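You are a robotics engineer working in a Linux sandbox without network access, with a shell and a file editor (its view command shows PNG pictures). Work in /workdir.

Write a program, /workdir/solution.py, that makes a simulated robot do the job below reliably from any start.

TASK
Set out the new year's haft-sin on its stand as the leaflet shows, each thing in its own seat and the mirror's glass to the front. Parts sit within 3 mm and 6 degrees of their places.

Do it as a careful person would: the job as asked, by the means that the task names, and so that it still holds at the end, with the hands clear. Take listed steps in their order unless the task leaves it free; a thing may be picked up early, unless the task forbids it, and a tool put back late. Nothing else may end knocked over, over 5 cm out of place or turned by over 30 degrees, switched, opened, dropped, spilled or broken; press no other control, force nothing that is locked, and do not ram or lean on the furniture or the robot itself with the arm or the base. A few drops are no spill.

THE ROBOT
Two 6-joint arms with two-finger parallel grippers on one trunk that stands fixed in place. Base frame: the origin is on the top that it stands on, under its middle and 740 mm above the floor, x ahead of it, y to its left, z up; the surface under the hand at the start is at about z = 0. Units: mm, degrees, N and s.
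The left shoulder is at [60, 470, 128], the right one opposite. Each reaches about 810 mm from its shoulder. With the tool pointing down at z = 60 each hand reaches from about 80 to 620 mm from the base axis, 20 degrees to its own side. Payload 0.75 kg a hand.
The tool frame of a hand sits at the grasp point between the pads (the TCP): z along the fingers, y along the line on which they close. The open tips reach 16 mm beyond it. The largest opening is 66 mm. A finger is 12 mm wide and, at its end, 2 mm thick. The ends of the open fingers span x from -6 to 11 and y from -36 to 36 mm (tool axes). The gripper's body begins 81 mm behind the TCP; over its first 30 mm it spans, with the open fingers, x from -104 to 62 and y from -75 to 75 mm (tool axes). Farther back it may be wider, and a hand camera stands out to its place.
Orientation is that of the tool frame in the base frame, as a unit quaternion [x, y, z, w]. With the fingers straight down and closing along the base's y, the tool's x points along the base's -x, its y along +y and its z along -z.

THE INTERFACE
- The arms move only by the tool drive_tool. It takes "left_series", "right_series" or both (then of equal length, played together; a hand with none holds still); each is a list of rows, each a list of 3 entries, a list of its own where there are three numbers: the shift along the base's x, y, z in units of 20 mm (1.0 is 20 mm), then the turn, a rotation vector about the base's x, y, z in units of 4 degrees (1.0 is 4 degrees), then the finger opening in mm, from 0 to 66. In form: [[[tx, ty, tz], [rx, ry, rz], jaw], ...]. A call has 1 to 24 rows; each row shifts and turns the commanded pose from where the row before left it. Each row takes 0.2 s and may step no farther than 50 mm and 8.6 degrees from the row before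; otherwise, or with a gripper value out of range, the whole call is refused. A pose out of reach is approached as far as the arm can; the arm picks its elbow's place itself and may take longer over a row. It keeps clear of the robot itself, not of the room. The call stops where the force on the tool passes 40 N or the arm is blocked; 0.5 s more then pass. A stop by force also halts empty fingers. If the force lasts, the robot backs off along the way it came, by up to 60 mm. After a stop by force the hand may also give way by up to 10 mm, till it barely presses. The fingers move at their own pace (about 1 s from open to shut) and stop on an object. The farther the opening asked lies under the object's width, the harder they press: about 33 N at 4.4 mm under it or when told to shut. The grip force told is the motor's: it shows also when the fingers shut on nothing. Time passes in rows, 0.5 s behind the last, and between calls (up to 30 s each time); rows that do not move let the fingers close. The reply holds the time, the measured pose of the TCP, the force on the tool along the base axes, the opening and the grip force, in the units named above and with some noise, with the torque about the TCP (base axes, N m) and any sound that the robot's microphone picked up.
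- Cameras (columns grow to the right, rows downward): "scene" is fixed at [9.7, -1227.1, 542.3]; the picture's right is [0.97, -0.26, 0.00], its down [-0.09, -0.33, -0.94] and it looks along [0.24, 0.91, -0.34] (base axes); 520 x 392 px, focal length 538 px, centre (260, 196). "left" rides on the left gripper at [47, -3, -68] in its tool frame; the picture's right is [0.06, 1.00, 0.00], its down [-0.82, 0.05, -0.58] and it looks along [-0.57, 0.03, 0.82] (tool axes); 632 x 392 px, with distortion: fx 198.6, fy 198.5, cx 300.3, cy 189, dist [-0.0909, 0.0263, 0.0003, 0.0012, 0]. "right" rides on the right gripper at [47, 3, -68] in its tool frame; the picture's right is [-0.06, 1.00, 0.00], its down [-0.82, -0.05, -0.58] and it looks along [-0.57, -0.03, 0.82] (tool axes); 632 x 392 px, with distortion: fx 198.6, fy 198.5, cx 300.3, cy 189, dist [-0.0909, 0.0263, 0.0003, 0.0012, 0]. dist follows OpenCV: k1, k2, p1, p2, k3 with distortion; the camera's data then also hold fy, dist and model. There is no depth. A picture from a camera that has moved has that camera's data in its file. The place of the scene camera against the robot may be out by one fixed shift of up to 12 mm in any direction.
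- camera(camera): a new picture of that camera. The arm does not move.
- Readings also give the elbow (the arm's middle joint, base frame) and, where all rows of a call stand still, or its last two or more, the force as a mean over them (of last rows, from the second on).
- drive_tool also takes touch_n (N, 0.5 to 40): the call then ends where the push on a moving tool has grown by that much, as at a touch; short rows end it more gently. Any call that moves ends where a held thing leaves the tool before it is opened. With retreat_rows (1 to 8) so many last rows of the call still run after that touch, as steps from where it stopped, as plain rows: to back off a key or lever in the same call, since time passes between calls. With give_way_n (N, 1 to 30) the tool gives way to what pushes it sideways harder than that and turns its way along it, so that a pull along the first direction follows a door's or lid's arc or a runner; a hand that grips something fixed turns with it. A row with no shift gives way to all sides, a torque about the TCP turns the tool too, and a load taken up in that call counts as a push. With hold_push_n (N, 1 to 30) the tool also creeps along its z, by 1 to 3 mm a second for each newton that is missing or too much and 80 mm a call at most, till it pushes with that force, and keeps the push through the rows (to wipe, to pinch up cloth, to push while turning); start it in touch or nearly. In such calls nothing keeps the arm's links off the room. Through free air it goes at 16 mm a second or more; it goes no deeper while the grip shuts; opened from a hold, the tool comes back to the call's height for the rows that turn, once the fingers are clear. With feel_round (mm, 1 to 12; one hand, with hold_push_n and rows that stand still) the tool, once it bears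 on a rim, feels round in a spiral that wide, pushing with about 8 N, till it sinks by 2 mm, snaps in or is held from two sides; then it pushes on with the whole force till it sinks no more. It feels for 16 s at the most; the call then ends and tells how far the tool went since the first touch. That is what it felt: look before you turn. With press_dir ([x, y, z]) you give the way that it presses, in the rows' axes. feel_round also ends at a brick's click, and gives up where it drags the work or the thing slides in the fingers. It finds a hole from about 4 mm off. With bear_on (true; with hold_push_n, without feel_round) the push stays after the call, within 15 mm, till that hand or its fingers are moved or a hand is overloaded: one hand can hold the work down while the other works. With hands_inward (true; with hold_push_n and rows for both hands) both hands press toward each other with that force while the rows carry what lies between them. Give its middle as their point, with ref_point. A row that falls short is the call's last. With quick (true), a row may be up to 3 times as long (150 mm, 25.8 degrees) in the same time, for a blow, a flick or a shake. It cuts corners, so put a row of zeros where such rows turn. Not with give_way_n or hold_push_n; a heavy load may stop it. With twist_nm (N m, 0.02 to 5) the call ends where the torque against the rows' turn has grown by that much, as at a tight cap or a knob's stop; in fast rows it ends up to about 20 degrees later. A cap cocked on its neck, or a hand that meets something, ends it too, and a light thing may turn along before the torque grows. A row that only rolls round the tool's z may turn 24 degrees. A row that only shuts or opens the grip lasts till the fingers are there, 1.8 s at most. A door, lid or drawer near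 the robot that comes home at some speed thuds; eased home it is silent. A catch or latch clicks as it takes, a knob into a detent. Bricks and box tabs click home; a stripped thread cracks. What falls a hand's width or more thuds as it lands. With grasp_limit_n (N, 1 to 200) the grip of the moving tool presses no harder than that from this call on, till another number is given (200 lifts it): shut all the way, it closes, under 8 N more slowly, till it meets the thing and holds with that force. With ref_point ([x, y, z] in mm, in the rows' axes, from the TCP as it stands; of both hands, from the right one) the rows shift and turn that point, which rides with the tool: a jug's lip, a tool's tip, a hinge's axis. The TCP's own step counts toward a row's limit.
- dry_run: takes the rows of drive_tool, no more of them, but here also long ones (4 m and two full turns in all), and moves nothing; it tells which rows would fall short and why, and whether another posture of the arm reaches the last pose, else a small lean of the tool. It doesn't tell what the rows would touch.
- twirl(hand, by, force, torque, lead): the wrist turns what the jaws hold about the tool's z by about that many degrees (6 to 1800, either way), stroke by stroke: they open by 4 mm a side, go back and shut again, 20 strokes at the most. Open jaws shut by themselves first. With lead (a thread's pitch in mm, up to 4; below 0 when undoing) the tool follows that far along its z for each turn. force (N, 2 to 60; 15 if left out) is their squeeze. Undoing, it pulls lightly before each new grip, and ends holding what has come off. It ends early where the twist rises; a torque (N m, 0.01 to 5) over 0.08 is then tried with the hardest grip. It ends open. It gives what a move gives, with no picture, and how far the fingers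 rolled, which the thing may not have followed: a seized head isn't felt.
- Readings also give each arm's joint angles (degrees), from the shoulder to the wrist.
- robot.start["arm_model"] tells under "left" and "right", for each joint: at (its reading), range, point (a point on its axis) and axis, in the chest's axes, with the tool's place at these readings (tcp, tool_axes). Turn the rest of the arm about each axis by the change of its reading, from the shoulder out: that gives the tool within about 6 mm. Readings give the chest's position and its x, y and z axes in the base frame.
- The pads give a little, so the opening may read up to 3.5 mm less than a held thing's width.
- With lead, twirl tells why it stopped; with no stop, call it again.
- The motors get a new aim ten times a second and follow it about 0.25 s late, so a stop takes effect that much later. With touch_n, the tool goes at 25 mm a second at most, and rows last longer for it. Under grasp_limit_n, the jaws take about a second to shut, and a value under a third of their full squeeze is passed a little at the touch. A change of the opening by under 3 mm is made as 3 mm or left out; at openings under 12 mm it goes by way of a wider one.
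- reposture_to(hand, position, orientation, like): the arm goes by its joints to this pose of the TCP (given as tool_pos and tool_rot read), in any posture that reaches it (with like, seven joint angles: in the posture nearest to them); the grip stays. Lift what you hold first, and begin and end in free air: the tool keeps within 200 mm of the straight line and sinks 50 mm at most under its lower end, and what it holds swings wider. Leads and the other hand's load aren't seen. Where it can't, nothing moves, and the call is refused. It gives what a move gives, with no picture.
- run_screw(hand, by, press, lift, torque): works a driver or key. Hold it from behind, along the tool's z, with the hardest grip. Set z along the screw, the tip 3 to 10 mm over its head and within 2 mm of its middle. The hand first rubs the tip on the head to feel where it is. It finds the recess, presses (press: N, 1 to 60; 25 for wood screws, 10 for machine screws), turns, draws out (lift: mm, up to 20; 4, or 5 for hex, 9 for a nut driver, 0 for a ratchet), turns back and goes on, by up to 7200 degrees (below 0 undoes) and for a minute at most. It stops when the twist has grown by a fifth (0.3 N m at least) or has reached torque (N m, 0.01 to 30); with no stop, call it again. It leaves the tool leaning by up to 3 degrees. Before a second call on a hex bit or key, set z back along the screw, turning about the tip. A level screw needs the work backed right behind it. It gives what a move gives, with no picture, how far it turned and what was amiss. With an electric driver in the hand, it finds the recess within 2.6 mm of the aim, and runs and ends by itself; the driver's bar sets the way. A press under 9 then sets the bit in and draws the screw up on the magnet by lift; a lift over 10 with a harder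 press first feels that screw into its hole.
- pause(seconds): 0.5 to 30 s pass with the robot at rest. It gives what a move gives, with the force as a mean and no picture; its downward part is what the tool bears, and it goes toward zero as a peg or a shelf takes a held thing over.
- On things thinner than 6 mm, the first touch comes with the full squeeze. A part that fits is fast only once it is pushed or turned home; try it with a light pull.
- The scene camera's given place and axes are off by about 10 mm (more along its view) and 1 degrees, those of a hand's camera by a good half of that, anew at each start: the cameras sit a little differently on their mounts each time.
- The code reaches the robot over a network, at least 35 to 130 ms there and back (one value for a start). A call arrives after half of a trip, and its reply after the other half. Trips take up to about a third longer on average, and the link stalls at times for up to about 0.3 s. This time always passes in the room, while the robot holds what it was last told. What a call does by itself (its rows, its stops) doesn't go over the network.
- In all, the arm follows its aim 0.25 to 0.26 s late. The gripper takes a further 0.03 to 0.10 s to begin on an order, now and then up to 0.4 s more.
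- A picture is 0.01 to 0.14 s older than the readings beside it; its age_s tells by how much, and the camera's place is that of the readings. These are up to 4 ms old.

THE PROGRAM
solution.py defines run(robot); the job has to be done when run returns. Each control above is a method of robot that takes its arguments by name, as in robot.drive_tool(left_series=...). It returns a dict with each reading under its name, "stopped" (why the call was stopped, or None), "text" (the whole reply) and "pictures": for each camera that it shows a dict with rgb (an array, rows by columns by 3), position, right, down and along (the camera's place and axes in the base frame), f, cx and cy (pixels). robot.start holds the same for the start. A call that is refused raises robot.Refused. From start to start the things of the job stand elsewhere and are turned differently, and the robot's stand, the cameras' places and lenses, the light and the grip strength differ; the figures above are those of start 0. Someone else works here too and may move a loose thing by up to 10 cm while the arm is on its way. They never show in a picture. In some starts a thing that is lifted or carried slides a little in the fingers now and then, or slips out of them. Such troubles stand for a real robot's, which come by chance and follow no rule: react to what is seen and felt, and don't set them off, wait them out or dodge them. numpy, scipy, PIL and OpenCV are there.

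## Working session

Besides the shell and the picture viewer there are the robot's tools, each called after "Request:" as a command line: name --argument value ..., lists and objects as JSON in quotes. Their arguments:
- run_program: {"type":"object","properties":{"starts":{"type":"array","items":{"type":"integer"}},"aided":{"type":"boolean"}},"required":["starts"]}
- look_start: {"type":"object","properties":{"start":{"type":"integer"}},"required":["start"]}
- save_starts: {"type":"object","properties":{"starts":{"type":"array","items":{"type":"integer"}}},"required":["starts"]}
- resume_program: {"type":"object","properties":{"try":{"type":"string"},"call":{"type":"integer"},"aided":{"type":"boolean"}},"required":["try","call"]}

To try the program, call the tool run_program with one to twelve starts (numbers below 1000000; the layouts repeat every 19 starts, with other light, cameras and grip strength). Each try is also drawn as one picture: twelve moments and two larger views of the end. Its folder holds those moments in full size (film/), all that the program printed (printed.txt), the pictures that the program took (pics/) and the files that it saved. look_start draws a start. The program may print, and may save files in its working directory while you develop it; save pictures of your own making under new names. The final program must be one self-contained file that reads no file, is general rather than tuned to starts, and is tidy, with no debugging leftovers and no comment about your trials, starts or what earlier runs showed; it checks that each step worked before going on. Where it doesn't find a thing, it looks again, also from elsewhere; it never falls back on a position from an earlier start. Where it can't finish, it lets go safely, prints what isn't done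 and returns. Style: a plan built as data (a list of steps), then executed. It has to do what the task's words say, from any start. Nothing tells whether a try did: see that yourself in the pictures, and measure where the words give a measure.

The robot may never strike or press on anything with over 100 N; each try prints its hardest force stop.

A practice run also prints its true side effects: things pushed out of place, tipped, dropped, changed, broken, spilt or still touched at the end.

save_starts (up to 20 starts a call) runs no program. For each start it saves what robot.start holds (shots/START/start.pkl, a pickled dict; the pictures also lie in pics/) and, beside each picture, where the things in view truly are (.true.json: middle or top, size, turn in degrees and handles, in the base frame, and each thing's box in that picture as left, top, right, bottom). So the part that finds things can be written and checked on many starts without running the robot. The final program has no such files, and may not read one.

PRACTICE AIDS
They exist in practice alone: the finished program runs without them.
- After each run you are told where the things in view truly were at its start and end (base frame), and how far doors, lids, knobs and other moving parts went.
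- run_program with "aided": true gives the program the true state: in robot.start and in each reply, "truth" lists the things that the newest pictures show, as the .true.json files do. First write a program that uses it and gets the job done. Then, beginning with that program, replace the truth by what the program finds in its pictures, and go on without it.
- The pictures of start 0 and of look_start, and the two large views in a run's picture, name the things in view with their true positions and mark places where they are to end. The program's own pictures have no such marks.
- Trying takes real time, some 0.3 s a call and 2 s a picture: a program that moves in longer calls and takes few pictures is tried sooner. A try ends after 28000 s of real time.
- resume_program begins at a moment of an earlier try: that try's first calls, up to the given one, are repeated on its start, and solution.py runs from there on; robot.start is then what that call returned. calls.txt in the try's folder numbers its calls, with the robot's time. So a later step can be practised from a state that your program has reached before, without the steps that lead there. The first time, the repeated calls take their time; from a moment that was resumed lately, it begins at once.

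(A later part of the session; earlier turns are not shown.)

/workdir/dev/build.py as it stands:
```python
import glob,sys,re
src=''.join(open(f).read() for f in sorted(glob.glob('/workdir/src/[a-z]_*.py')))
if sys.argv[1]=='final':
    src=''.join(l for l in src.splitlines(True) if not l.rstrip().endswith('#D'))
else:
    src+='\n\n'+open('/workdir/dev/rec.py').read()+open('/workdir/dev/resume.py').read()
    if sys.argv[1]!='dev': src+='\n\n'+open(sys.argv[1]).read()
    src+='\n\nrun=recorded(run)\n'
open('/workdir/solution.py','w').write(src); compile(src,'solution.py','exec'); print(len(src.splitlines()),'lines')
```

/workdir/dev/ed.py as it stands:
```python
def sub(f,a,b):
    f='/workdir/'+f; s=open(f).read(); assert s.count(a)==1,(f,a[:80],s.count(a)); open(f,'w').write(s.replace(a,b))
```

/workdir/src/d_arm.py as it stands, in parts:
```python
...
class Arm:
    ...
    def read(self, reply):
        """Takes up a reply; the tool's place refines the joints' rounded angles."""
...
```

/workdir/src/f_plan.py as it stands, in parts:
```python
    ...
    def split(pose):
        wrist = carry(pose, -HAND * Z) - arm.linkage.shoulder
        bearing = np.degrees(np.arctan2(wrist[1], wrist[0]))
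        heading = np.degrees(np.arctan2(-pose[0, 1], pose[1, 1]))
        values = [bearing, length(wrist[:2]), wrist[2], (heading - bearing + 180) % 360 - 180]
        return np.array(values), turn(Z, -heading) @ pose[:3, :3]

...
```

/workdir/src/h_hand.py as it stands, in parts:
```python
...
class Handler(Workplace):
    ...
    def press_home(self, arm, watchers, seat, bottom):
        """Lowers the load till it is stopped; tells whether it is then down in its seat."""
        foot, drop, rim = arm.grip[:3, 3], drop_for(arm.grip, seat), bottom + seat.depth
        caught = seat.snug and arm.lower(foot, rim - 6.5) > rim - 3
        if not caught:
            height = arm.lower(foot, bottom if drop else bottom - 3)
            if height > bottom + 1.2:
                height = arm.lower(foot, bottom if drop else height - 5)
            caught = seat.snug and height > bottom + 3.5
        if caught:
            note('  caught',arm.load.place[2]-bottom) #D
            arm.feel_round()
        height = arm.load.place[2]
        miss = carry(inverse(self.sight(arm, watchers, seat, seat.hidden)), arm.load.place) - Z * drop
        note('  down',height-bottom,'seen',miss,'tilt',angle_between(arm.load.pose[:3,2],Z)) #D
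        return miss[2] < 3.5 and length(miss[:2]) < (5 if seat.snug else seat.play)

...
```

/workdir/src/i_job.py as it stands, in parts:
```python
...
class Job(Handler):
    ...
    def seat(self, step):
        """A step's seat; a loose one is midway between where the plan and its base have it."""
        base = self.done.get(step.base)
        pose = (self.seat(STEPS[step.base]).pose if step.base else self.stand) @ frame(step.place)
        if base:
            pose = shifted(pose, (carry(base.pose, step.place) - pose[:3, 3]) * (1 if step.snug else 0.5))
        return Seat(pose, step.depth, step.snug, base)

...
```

```bash
cd /workdir; grep -h -A60 'STEP blue egg' runs/0[234]*/dbg.txt | grep -c 'choose blue egg.*direct False'; for d in runs/0[234]*; do python - "$d" <<'E'
import sys,re,os
d=sys.argv[1]
if not os.path.exists(d+'/dbg.txt'): sys.exit()
L=open(d+'/dbg.txt').read().splitlines()
for i,l in enumerate(L):
    m=re.search(r'choose (\w+ egg) (\w+) \S+ direct False lean (\S+)',l)
    if m:
        j=i+1; downs=[]; nxt=''
        while j<len(L) and ' choose ' not in L[j]:
            if ' down ' in L[j]: downs.append(L[j].split('down ')[1][:32])
            j+=1
        for k in range(j,len(L)):
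            if 'watch '+m[1] in L[k]: nxt=L[k].split(' T')[-1]; break
        print(d[5:],l.split('/')[0],m[1],m[2],m[3],len(downs),downs[-1:],nxt)
E
done
```

```text
57
020_start1 77 blue egg left 10.00 1 ['0.74 seen [-0.47  0.83  0.99] ti'] 
020_start8 359 blue egg left 0.00 1 ['2.99 seen [ 0.65 -1.46  2.95] ti']  163,46,-9 t91
020_start9 408 blue egg left 0.00 1 ['0.31 seen [ 1.25 -0.43  0.32] ti']  154,2,0 t0
024_start1 77 blue egg left 10.00 1 ['0.86 seen [ 1.23 -0.06  0.84] ti']  134,-22,0 t0
024_start8 342 blue egg left 0.00 2 ['3.08 seen [ 0.71 -0.44  3.13] ti']  156,-1,0 t0
027_start11 78 blue egg left 20.00 0 []  514,156,-1 t81
027_start11 85 blue egg left 90.00 1 ['-1.19 seen [-0.45 -0.03 -1.82] t']  135,14,-10 t92
027_start11 468 blue egg left 40.00 0 []  135,14,-10 t92
027_start11 473 blue egg left 60.00 0 []  85,-67,-10 t93
027_start11 490 blue egg right 50.00 1 ['2.69 seen [-0.14 -0.79  2.62] ti']  114,7,0 t0
027_start11 560 red egg left 60.00 1 ['0.03 seen [-0.18  0.03 -0.46] ti']  348,288,-6 t107
027_start11 577 red egg left 50.00 0 []  348,288,-6 t107
027_start11 577 red egg left 60.00 1 ['0.67 seen [-0.61  0.96  0.74] ti']  113,6,0 t0
027_start2 78 blue egg left 25.00 1 ['1.01 seen [ 1.43 -0.72  1.26] ti']  161,0,0 t0
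027_start3 583 blue egg left 0.00 0 [] 
027_start3 583 blue egg left 15.00 0 [] 
027_start3 583 blue egg left 15.00 0 [] 
027_start3 583 blue egg left 0.00 0 [] 
027_start3 583 blue egg left 15.00 0 [] 
027_start3 583 blue egg left 15.00 0 [] 
027_start7 441 blue egg left 60.00 1 ['0.96 seen [-1.6   0.67  1.01] ti']  119,2,0 t0
027_start7 511 red egg left 60.00 1 ['1.29 seen [-0.26 -0.82  1.46] ti']  119,3,0 t0
028_start12 355 blue egg left 0.00 1 ['1.91 seen [2.99 0.54 1.94] tilt ']  134,-2,0 t0
028_start13 339 blue egg left 0.00 1 ['1.30 seen [0.39 0.37 1.29] tilt ']  114,48,0 t0
028_start14 307 blue egg left 10.00 1 ['2.64 seen [ 0.65 -2.48  2.64] ti']  114,-65,0 t0
028_start15 78 blue egg left 10.00 1 ['1.22 seen [ 0.39 -1.58  1.2 ] ti']  114,45,0 t0
031_start24 558 red egg left 50.00 1 ['0.83 seen [-0.35 -0.62  0.8 ] ti']  115,-61,0 t0
031_start35 459 blue egg left 0.00 0 []  253,231,6 t0
031_start35 481 blue egg left 0.00 1 ['0.56 seen [-0.29  0.55  0.76] ti']  133,26,0 t0
031_start36 78 blue egg left 15.00 1 ['2.47 seen [ 2.11 -0.55  2.42] ti']  139,-24,0 t0
031_start36 549 red egg left 60.00 1 ['2.68 seen [-0.65 -1.6   2.59] ti']  115,1,0 t0
031_start37 78 blue egg left 15.00 1 ['2.06 seen [ 1.13 -0.11  2.05] ti']  155,-22,0 t0
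031_start37 512 red egg left 60.00 1 ['1.74 seen [-1.87 -1.62  1.6 ] ti']  111,-40,0 t0
032_start35 265 blue egg left 0.00 1 ['0.48 seen [ 1.8  -0.45  0.73] ti']  134,24,0 t0
032_start38 334 blue egg left 0.00 1 ['0.91 seen [ 0.86 -0.93  0.8 ] ti']  132,1,0 t0
032_start39 77 blue egg left 10.00 1 ['0.60 seen [0.29 1.38 0.53] tilt ']  133,-20,0 t0
032_start54 300 blue egg left 0.00 1 ['1.19 seen [ 1.69 -1.64  1.26] ti']  134,23,0 t0
032_start54 340 blue egg right 60.00 1 ['2.17 seen [-0.58  0.85  2.25] ti']  111,46,0 t0
032_start54 593 blue egg right 10.00 1 ['2.72 seen [-0.04 -2.41  2.74] ti']  112,71,0 t0
032_start54 749 blue egg right 10.00 1 ['2.54 seen [-1.56 -0.68  2.47] ti']  113,70,0 t0
032_start54 911 blue egg right 10.00 1 ['2.77 seen [-1.31 -1.55  2.84] ti'] 
034_start40 78 blue egg left 20.00 0 []  518,-11,-10 t107
034_start40 95 blue egg right 40.00 0 []  518,-11,-10 t107
034_start40 100 blue egg left 130.00 1 ['-0.41 seen [ 0.23 -1.05  2.34] t']  145,-4,-16 t107
034_start40 416 blue egg left 60.00 0 []  145,-4,-16 t107
034_start40 421 blue egg right 90.00 1 ['1.99 seen [-2.57  1.37 -0.23] ti']  139,6,-16 t107
034_start40 443 blue egg left 40.00 0 []  139,6,-16 t107
034_start40 448 blue egg left 50.00 12 ['1.49 seen [ 0.74 -1.41  1.49] ti']  137,1,0 t0
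034_start46 437 blue egg left 0.00 1 ['2.77 seen [1.95 1.78 2.77] tilt ']  159,1,0 t0
036_start59 154 blue egg left 20.00 1 ['0.33 seen [ 0.8  -1.19  0.37] ti']  159,0,0 t0
036_start65 440 blue egg left 0.00 1 ['3.04 seen [ 1.11 -0.58  3.02] ti']  157,-1,0 t0
036_start66 332 blue egg left 0.00 1 ['-0.29 seen [-0.24 -0.18 -0.33] t']  130,-17,0 t0
040_start1002 334 blue egg left 0.00 1 ['1.96 seen [ 1.25 -0.35  1.87] ti']  114,67,0 t0
040_start1008 77 blue egg left 15.00 1 ['0.62 seen [1.16 1.41 0.53] tilt ']  156,-18,0 t0
040_start1019 410 blue egg left 0.00 1 ['1.89 seen [1.16 1.08 1.88] tilt ']  134,-23,0 t0
040_start1024 78 blue egg left 15.00 3 ['3.43 seen [ 1.11 -0.37  3.37] ti']  139,-24,0 t0
040_start1033 345 blue egg left 0.00 1 ['-0.05 seen [ 1.71 -0.69 -0.15] t']  142,0,0 t0
040_start1034 340 blue egg left 0.00 1 ['3.31 seen [ 0.97 -0.01  3.31] ti']  157,0,0 t0
042_start102 315 blue egg left 0.00 1 ['0.61 seen [ 1.45 -0.11  0.59] ti']  142,1,0 t0
042_start103 340 blue egg left 0.00 3 ['3.49 seen [ 0.79 -2.36  3.49] ti']  76,79,-10 t94
042_start103 383 blue egg left 60.00 0 []  76,79,-10 t93
042_start103 383 blue egg left 60.00 0 []  76,79,-10 t93
042_start103 419 blue egg left 60.00 8 ['4.68 seen [ 1.64 -2.11  4.73] ti']  68,86,0 t0
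042_start104 343 blue egg left 0.00 1 ['0.42 seen [ 0.75 -0.47  0.27] ti']  88,-54,-10 t93
042_start104 369 blue egg right 40.00 1 ['0.07 seen [-1.5  -0.57  0.1 ] ti']  89,-62,0 t0
```

```bash
cd /workdir/dev; python - <<'E'
from ed import sub
sub('src/h_hand.py','return miss[2] < 3.5 and length','return miss[2] < (3.5 if seat.depth else 8) and length')
E
cd ..; python dev/build.py dev
```

```text
2165 lines
```

Request:
run_program --starts '[106,107,108,109,110,111]' --aided true

```text
start 106: the program ran to its end; ended at 1116 s after 599 calls; force stops 0; side effects: none; picture: runs/043_start106/film.png
truly, at the start (base frame, mm): white sumac bowl middle [133.0, -192.0, 21.0], turned 78.0 degrees; small yellow bowl middle [233.0, 306.0, 23.0], turned -122.0 degrees; blue coin bowl middle [285.0, 426.0, 19.0], turned 40.0 degrees; small purple bowl middle [345.0, -305.0, 23.0], turned 109.0 degrees; pink pudding bowl middle [427.0, -328.0, 23.0], turned 12.0 degrees; teal sprout bowl middle [179.0, 125.0, 31.0], turned -88.0 degrees; green oleaster bowl middle [355.0, -215.0, 27.0], turned -90.0 degrees; small red apple middle [504.0, 410.0, 20.0], turned 103.0 degrees; garlic bulb middle [433.0, -237.0, 26.0], turned 98.0 degrees; red wooden egg middle [326.0, 325.0, 30.0], turned 76.0 degrees; blue wooden egg middle [497.0, 78.0, 30.0], turned -144.0 degrees; arched mirror middle [505.0, -275.0, 81.0], turned -90.0 degrees; brass candlestick middle [506.0, -1.0, 40.0], turned 35.0 degrees; red candle middle [510.0, -65.0, 49.0], turned -90.0 degrees; brass candlestick middle [304.0, 266.0, 40.0], turned 176.0 degrees; red candle middle [510.0, -135.0, 49.0], turned -90.0 degrees
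truly, at the end (base frame, mm): white sumac bowl middle [262.0, 125.0, 36.0], turned 109.0 degrees; small yellow bowl middle [262.0, 49.0, 32.0], turned -177.0 degrees; blue coin bowl middle [262.0, -27.0, 34.0], turned -104.0 degrees; small purple bowl middle [262.0, -103.0, 32.0], turned 108.0 degrees; pink pudding bowl middle [333.0, 87.0, 32.0], turned 19.0 degrees; teal sprout bowl middle [332.0, 10.0, 46.0], turned -129.0 degrees; green oleaster bowl middle [331.0, -66.0, 36.0], turned 18.0 degrees; small red apple middle [260.0, 48.0, 46.0], turned 119.0 degrees; garlic bulb middle [263.0, -103.0, 47.0], turned 127.0 degrees; red wooden egg middle [336.0, 152.0, 53.0], turned 45.0 degrees; blue wooden egg middle [336.0, -132.0, 53.0], turned 136.0 degrees; arched mirror middle [412.0, 10.0, 102.0], turned -90.0 degrees; brass candlestick middle [412.0, 132.0, 67.0], turned 17.0 degrees; red candle middle [412.0, 132.0, 127.0], turned -108.0 degrees; brass candlestick middle [412.0, -112.0, 67.0], turned 98.0 degrees; red candle middle [412.0, -112.0, 127.0], turned -82.0 degrees
coin bowl: left arm: the coin bowl has slipped out
apple: the apple doesn't sit right
apple: left arm: stopped in row 2 (left hand): the held thing left the tool; the commanded pose is now the measured one
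The haft-sin is set out.

start 107: the program ran to its end; ended at 1115 s after 588 calls; force stops 0; side effects: none; picture: runs/043_start107/film.png
truly, at the start (base frame, mm): white sumac bowl middle [265.0, -215.0, 27.0], turned -90.0 degrees; small yellow bowl middle [280.0, 465.0, 17.0], turned -8.0 degrees; blue coin bowl middle [531.0, 238.0, 25.0], turned 133.0 degrees; small purple bowl middle [295.0, -437.0, 17.0], turned 146.0 degrees; pink pudding bowl middle [417.0, -450.0, 17.0], turned 152.0 degrees; teal sprout bowl middle [140.0, 129.0, 31.0], turned -32.0 degrees; green oleaster bowl middle [114.0, -33.0, 21.0], turned 75.0 degrees; small red apple middle [309.0, 268.0, 26.0], turned 173.0 degrees; garlic bulb middle [449.0, -231.0, 26.0], turned 178.0 degrees; red wooden egg middle [470.0, 325.0, 33.0], turned -90.0 degrees; blue wooden egg middle [373.0, 270.0, 30.0], turned 50.0 degrees; arched mirror middle [505.0, -275.0, 81.0], turned -90.0 degrees; brass candlestick middle [392.0, 365.0, 40.0], turned -93.0 degrees; red candle middle [510.0, -65.0, 49.0], turned -90.0 degrees; brass candlestick middle [507.0, 3.0, 40.0], turned 18.0 degrees; red candle middle [510.0, -135.0, 49.0], turned -90.0 degrees
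truly, at the end (base frame, mm): white sumac bowl middle [263.0, 125.0, 36.0], turned -133.0 degrees; small yellow bowl middle [263.0, 48.0, 32.0], turned -61.0 degrees; blue coin bowl middle [261.0, -27.0, 34.0], turned 104.0 degrees; small purple bowl middle [263.0, -105.0, 32.0], turned 164.0 degrees; pink pudding bowl middle [333.0, 86.0, 32.0], turned -146.0 degrees; teal sprout bowl middle [332.0, 10.0, 46.0], turned -45.0 degrees; green oleaster bowl middle [333.0, -67.0, 36.0], turned 154.0 degrees; small red apple middle [263.0, 47.0, 46.0], turned 156.0 degrees; garlic bulb middle [262.0, -106.0, 47.0], turned -153.0 degrees; red wooden egg middle [336.0, 152.0, 53.0], turned -134.0 degrees; blue wooden egg middle [336.0, -132.0, 53.0], turned -19.0 degrees; arched mirror middle [412.0, 10.0, 102.0], turned -90.0 degrees; brass candlestick middle [412.0, -113.0, 67.0], turned 179.0 degrees; red candle middle [412.0, 131.0, 127.0], turned -70.0 degrees; brass candlestick middle [412.0, 131.0, 67.0], turned 53.0 degrees; red candle middle [412.0, -113.0, 127.0], turned -81.0 degrees
pudding bowl: the pudding bowl isn't where it was
The haft-sin is set out.

start 108: the program ran to its end; ended at 1076 s after 599 calls; force stops 0; side effects: none; picture: runs/043_start108/film.png
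truly, at the start (base frame, mm): white sumac bowl middle [174.0, -340.0, 21.0], turned 16.0 degrees; small yellow bowl middle [311.0, 466.0, 17.0], turned 12.0 degrees; blue coin bowl middle [355.0, 330.0, 25.0], turned -90.0 degrees; small purple bowl middle [272.0, -256.0, 23.0], turned -10.0 degrees; pink pudding bowl middle [132.0, -182.0, 17.0], turned 147.0 degrees; teal sprout bowl middle [260.0, 286.0, 37.0], turned 95.0 degrees; green oleaster bowl middle [441.0, -229.0, 27.0], turned -110.0 degrees; small red apple middle [151.0, 211.0, 20.0], turned -177.0 degrees; garlic bulb middle [502.0, 25.0, 26.0], turned 122.0 degrees; red wooden egg middle [470.0, 325.0, 33.0], turned -90.0 degrees; blue wooden egg middle [440.0, 245.0, 33.0], turned -90.0 degrees; arched mirror middle [505.0, -275.0, 81.0], turned -90.0 degrees; brass candlestick middle [529.0, 182.0, 40.0], turned -73.0 degrees; red candle middle [510.0, -65.0, 49.0], turned -90.0 degrees; brass candlestick middle [527.0, 273.0, 40.0], turned 46.0 degrees; red candle middle [510.0, -135.0, 49.0], turned -90.0 degrees
truly, at the end (base frame, mm): white sumac bowl middle [263.0, 125.0, 36.0], turned -103.0 degrees; small yellow bowl middle [262.0, 48.0, 32.0], turned -53.0 degrees; blue coin bowl middle [262.0, -28.0, 34.0], turned -71.0 degrees; small purple bowl middle [261.0, -105.0, 32.0], turned -31.0 degrees; pink pudding bowl middle [333.0, 85.0, 32.0], turned -177.0 degrees; teal sprout bowl middle [333.0, 9.0, 46.0], turned 131.0 degrees; green oleaster bowl middle [331.0, -66.0, 36.0], turned 1.0 degrees; small red apple middle [262.0, 47.0, 46.0], turned -169.0 degrees; garlic bulb middle [261.0, -104.0, 47.0], turned 23.0 degrees; red wooden egg middle [336.0, 152.0, 53.0], turned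 -131.0 degrees; blue wooden egg middle [337.0, -132.0, 53.0], turned -161.0 degrees; arched mirror middle [412.0, 10.0, 102.0], turned -90.0 degrees; brass candlestick middle [413.0, 131.0, 67.0], turned -79.0 degrees; red candle middle [413.0, 131.0, 127.0], turned -105.0 degrees; brass candlestick middle [412.0, -112.0, 67.0], turned -18.0 degrees; red candle middle [412.0, -112.0, 127.0], turned -90.0 degrees
coin bowl: the coin bowl isn't where it was
The haft-sin is set out.

start 109: the program ran to its end; ended at 1156 s after 615 calls; force stops 0; side effects: none; picture: runs/043_start109/film.png
truly, at the start (base frame, mm): white sumac bowl middle [235.0, -266.0, 27.0], turned 79.0 degrees; small yellow bowl middle [231.0, 301.0, 23.0], turned 94.0 degrees; blue coin bowl middle [246.0, 437.0, 19.0], turned 65.0 degrees; small purple bowl middle [43.0, -313.0, 17.0], turned -59.0 degrees; pink pudding bowl middle [383.0, -433.0, 17.0], turned -20.0 degrees; teal sprout bowl middle [380.0, 464.0, 31.0], turned 139.0 degrees; green oleaster bowl middle [320.0, -206.0, 27.0], turned -11.0 degrees; small red apple middle [523.0, 155.0, 26.0], turned 122.0 degrees; garlic bulb middle [422.0, -298.0, 26.0], turned -112.0 degrees; red wooden egg middle [496.0, 270.0, 30.0], turned -112.0 degrees; blue wooden egg middle [378.0, 301.0, 30.0], turned -69.0 degrees; arched mirror middle [505.0, -275.0, 81.0], turned -90.0 degrees; brass candlestick middle [283.0, 219.0, 40.0], turned -48.0 degrees; red candle middle [510.0, -65.0, 49.0], turned -90.0 degrees; brass candlestick middle [509.0, -9.0, 40.0], turned -87.0 degrees; red candle middle [510.0, -135.0, 49.0], turned -90.0 degrees
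truly, at the end (base frame, mm): white sumac bowl middle [262.0, 123.0, 36.0], turned 138.0 degrees; small yellow bowl middle [261.0, 48.0, 32.0], turned 39.0 degrees; blue coin bowl middle [262.0, -28.0, 34.0], turned 73.0 degrees; small purple bowl middle [261.0, -105.0, 32.0], turned -120.0 degrees; pink pudding bowl middle [332.0, 87.0, 32.0], turned 90.0 degrees; teal sprout bowl middle [332.0, 9.0, 46.0], turned 122.0 degrees; green oleaster bowl middle [332.0, -66.0, 36.0], turned 118.0 degrees; small red apple middle [261.0, 49.0, 46.0], turned 76.0 degrees; garlic bulb middle [262.0, -103.0, 47.0], turned -73.0 degrees; red wooden egg middle [336.0, 152.0, 53.0], turned -127.0 degrees; blue wooden egg middle [336.0, -132.0, 53.0], turned 83.0 degrees; arched mirror middle [412.0, 10.0, 102.0], turned -90.0 degrees; brass candlestick middle [411.0, 133.0, 67.0], turned -54.0 degrees; red candle middle [411.0, 133.0, 127.0], turned -101.0 degrees; brass candlestick middle [413.0, -112.0, 67.0], turned -113.0 degrees; red candle middle [413.0, -112.0, 127.0], turned -87.0 degrees
left candlestick: the candlestick isn't where it was
blue egg: right arm: the blue egg has slipped out
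The haft-sin is set out.

start 110: the program ran to its end; ended at 1501 s after 753 calls; force stops 0; side effects: none; picture: runs/043_start110/film.png
truly, at the start (base frame, mm): white sumac bowl middle [101.0, -189.0, 21.0], turned 38.0 degrees; small yellow bowl middle [228.0, 290.0, 23.0], turned 78.0 degrees; blue coin bowl middle [132.0, 332.0, 19.0], turned 83.0 degrees; small purple bowl middle [404.0, -322.0, 23.0], turned -42.0 degrees; pink pudding bowl middle [298.0, -449.0, 17.0], turned -155.0 degrees; teal sprout bowl middle [159.0, 163.0, 31.0], turned -32.0 degrees; green oleaster bowl middle [153.0, -32.0, 21.0], turned 118.0 degrees; small red apple middle [532.0, 427.0, 20.0], turned 179.0 degrees; garlic bulb middle [395.0, -235.0, 26.0], turned 126.0 degrees; red wooden egg middle [349.0, 438.0, 24.0], turned 153.0 degrees; blue wooden egg middle [512.0, 156.0, 30.0], turned 102.0 degrees; arched mirror middle [505.0, -275.0, 81.0], turned -90.0 degrees; brass candlestick middle [526.0, 229.0, 40.0], turned -134.0 degrees; red candle middle [510.0, -65.0, 49.0], turned -90.0 degrees; brass candlestick middle [532.0, 331.0, 40.0], turned -71.0 degrees; red candle middle [510.0, -135.0, 49.0], turned -90.0 degrees
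truly, at the end (base frame, mm): white sumac bowl middle [263.0, 124.0, 36.0], turned 75.0 degrees; small yellow bowl middle [262.0, 48.0, 32.0], turned 17.0 degrees; blue coin bowl middle [261.0, -27.0, 34.0], turned -56.0 degrees; small purple bowl middle [263.0, -104.0, 32.0], turned -54.0 degrees; pink pudding bowl middle [332.0, 85.0, 32.0], turned -47.0 degrees; teal sprout bowl middle [333.0, 11.0, 46.0], turned -55.0 degrees; green oleaster bowl middle [332.0, -66.0, 36.0], turned 177.0 degrees; small red apple middle [262.0, 49.0, 46.0], turned -55.0 degrees; garlic bulb middle [263.0, -104.0, 47.0], turned 152.0 degrees; red wooden egg middle [336.0, 152.0, 53.0], turned 95.0 degrees; blue wooden egg middle [336.0, -132.0, 53.0], turned -126.0 degrees; arched mirror middle [412.0, 10.0, 102.0], turned -91.0 degrees; brass candlestick middle [412.0, 133.0, 67.0], turned -140.0 degrees; brass candlestick middle [411.0, -113.0, 67.0], turned -143.0 degrees; red candle middle [411.0, -113.0, 127.0], turned -82.0 degrees; brass weight of 500 g middle [250.0, 800.0, 39.0], turned 90.0 degrees
pudding bowl: the pudding bowl isn't where it was
pudding bowl: right arm: the pudding bowl has slipped out
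blue egg: right arm: the blue egg has slipped out
blue egg: right arm: the blue egg has slipped out
blue egg: the left hand has no room for the blue egg
blue egg: right arm: the blue egg has slipped out
The haft-sin is set out.

start 111: the program ran to its end; ended at 1000 s after 563 calls; force stops 0; side effects: none; picture: runs/043_start111/film.png
truly, at the start (base frame, mm): white sumac bowl middle [279.0, -308.0, 27.0], turned 174.0 degrees; small yellow bowl middle [343.0, 253.0, 23.0], turned -23.0 degrees; blue coin bowl middle [361.0, 366.0, 25.0], turned 83.0 degrees; small purple bowl middle [155.0, -58.0, 17.0], turned 46.0 degrees; pink pudding bowl middle [367.0, -414.0, 17.0], turned -54.0 degrees; teal sprout bowl middle [148.0, 89.0, 31.0], turned -163.0 degrees; green oleaster bowl middle [77.0, -178.0, 21.0], turned 100.0 degrees; small red apple middle [80.0, 208.0, 20.0], turned 62.0 degrees; garlic bulb middle [327.0, -214.0, 26.0], turned -113.0 degrees; red wooden egg middle [504.0, 233.0, 30.0], turned 136.0 degrees; blue wooden egg middle [256.0, 242.0, 30.0], turned 97.0 degrees; arched mirror middle [505.0, -275.0, 81.0], turned -90.0 degrees; brass candlestick middle [524.0, 130.0, 40.0], turned 52.0 degrees; red candle middle [510.0, -65.0, 49.0], turned -90.0 degrees; brass candlestick middle [529.0, 68.0, 40.0], turned -49.0 degrees; red candle middle [510.0, -135.0, 49.0], turned -90.0 degrees
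truly, at the end (base frame, mm): white sumac bowl middle [262.0, 124.0, 36.0], turned -113.0 degrees; small yellow bowl middle [262.0, 48.0, 32.0], turned -47.0 degrees; blue coin bowl middle [263.0, -28.0, 34.0], turned 145.0 degrees; small purple bowl middle [263.0, -104.0, 32.0], turned -15.0 degrees; pink pudding bowl middle [332.0, 85.0, 32.0], turned -55.0 degrees; teal sprout bowl middle [332.0, 11.0, 46.0], turned 168.0 degrees; green oleaster bowl middle [333.0, -66.0, 36.0], turned 157.0 degrees; small red apple middle [263.0, 48.0, 46.0], turned 77.0 degrees; garlic bulb middle [262.0, -104.0, 47.0], turned -103.0 degrees; red wooden egg middle [336.0, 152.0, 53.0], turned 133.0 degrees; blue wooden egg middle [336.0, -132.0, 53.0], turned 46.0 degrees; arched mirror middle [412.0, 10.0, 102.0], turned -90.0 degrees; brass candlestick middle [413.0, 131.0, 67.0], turned 34.0 degrees; red candle middle [413.0, 131.0, 127.0], turned -94.0 degrees; brass candlestick middle [413.0, -112.0, 67.0], turned -52.0 degrees; red candle middle [413.0, -112.0, 127.0], turned -83.0 degrees
left candlestick: left arm: the candlestick has slipped out
The haft-sin is set out.
```

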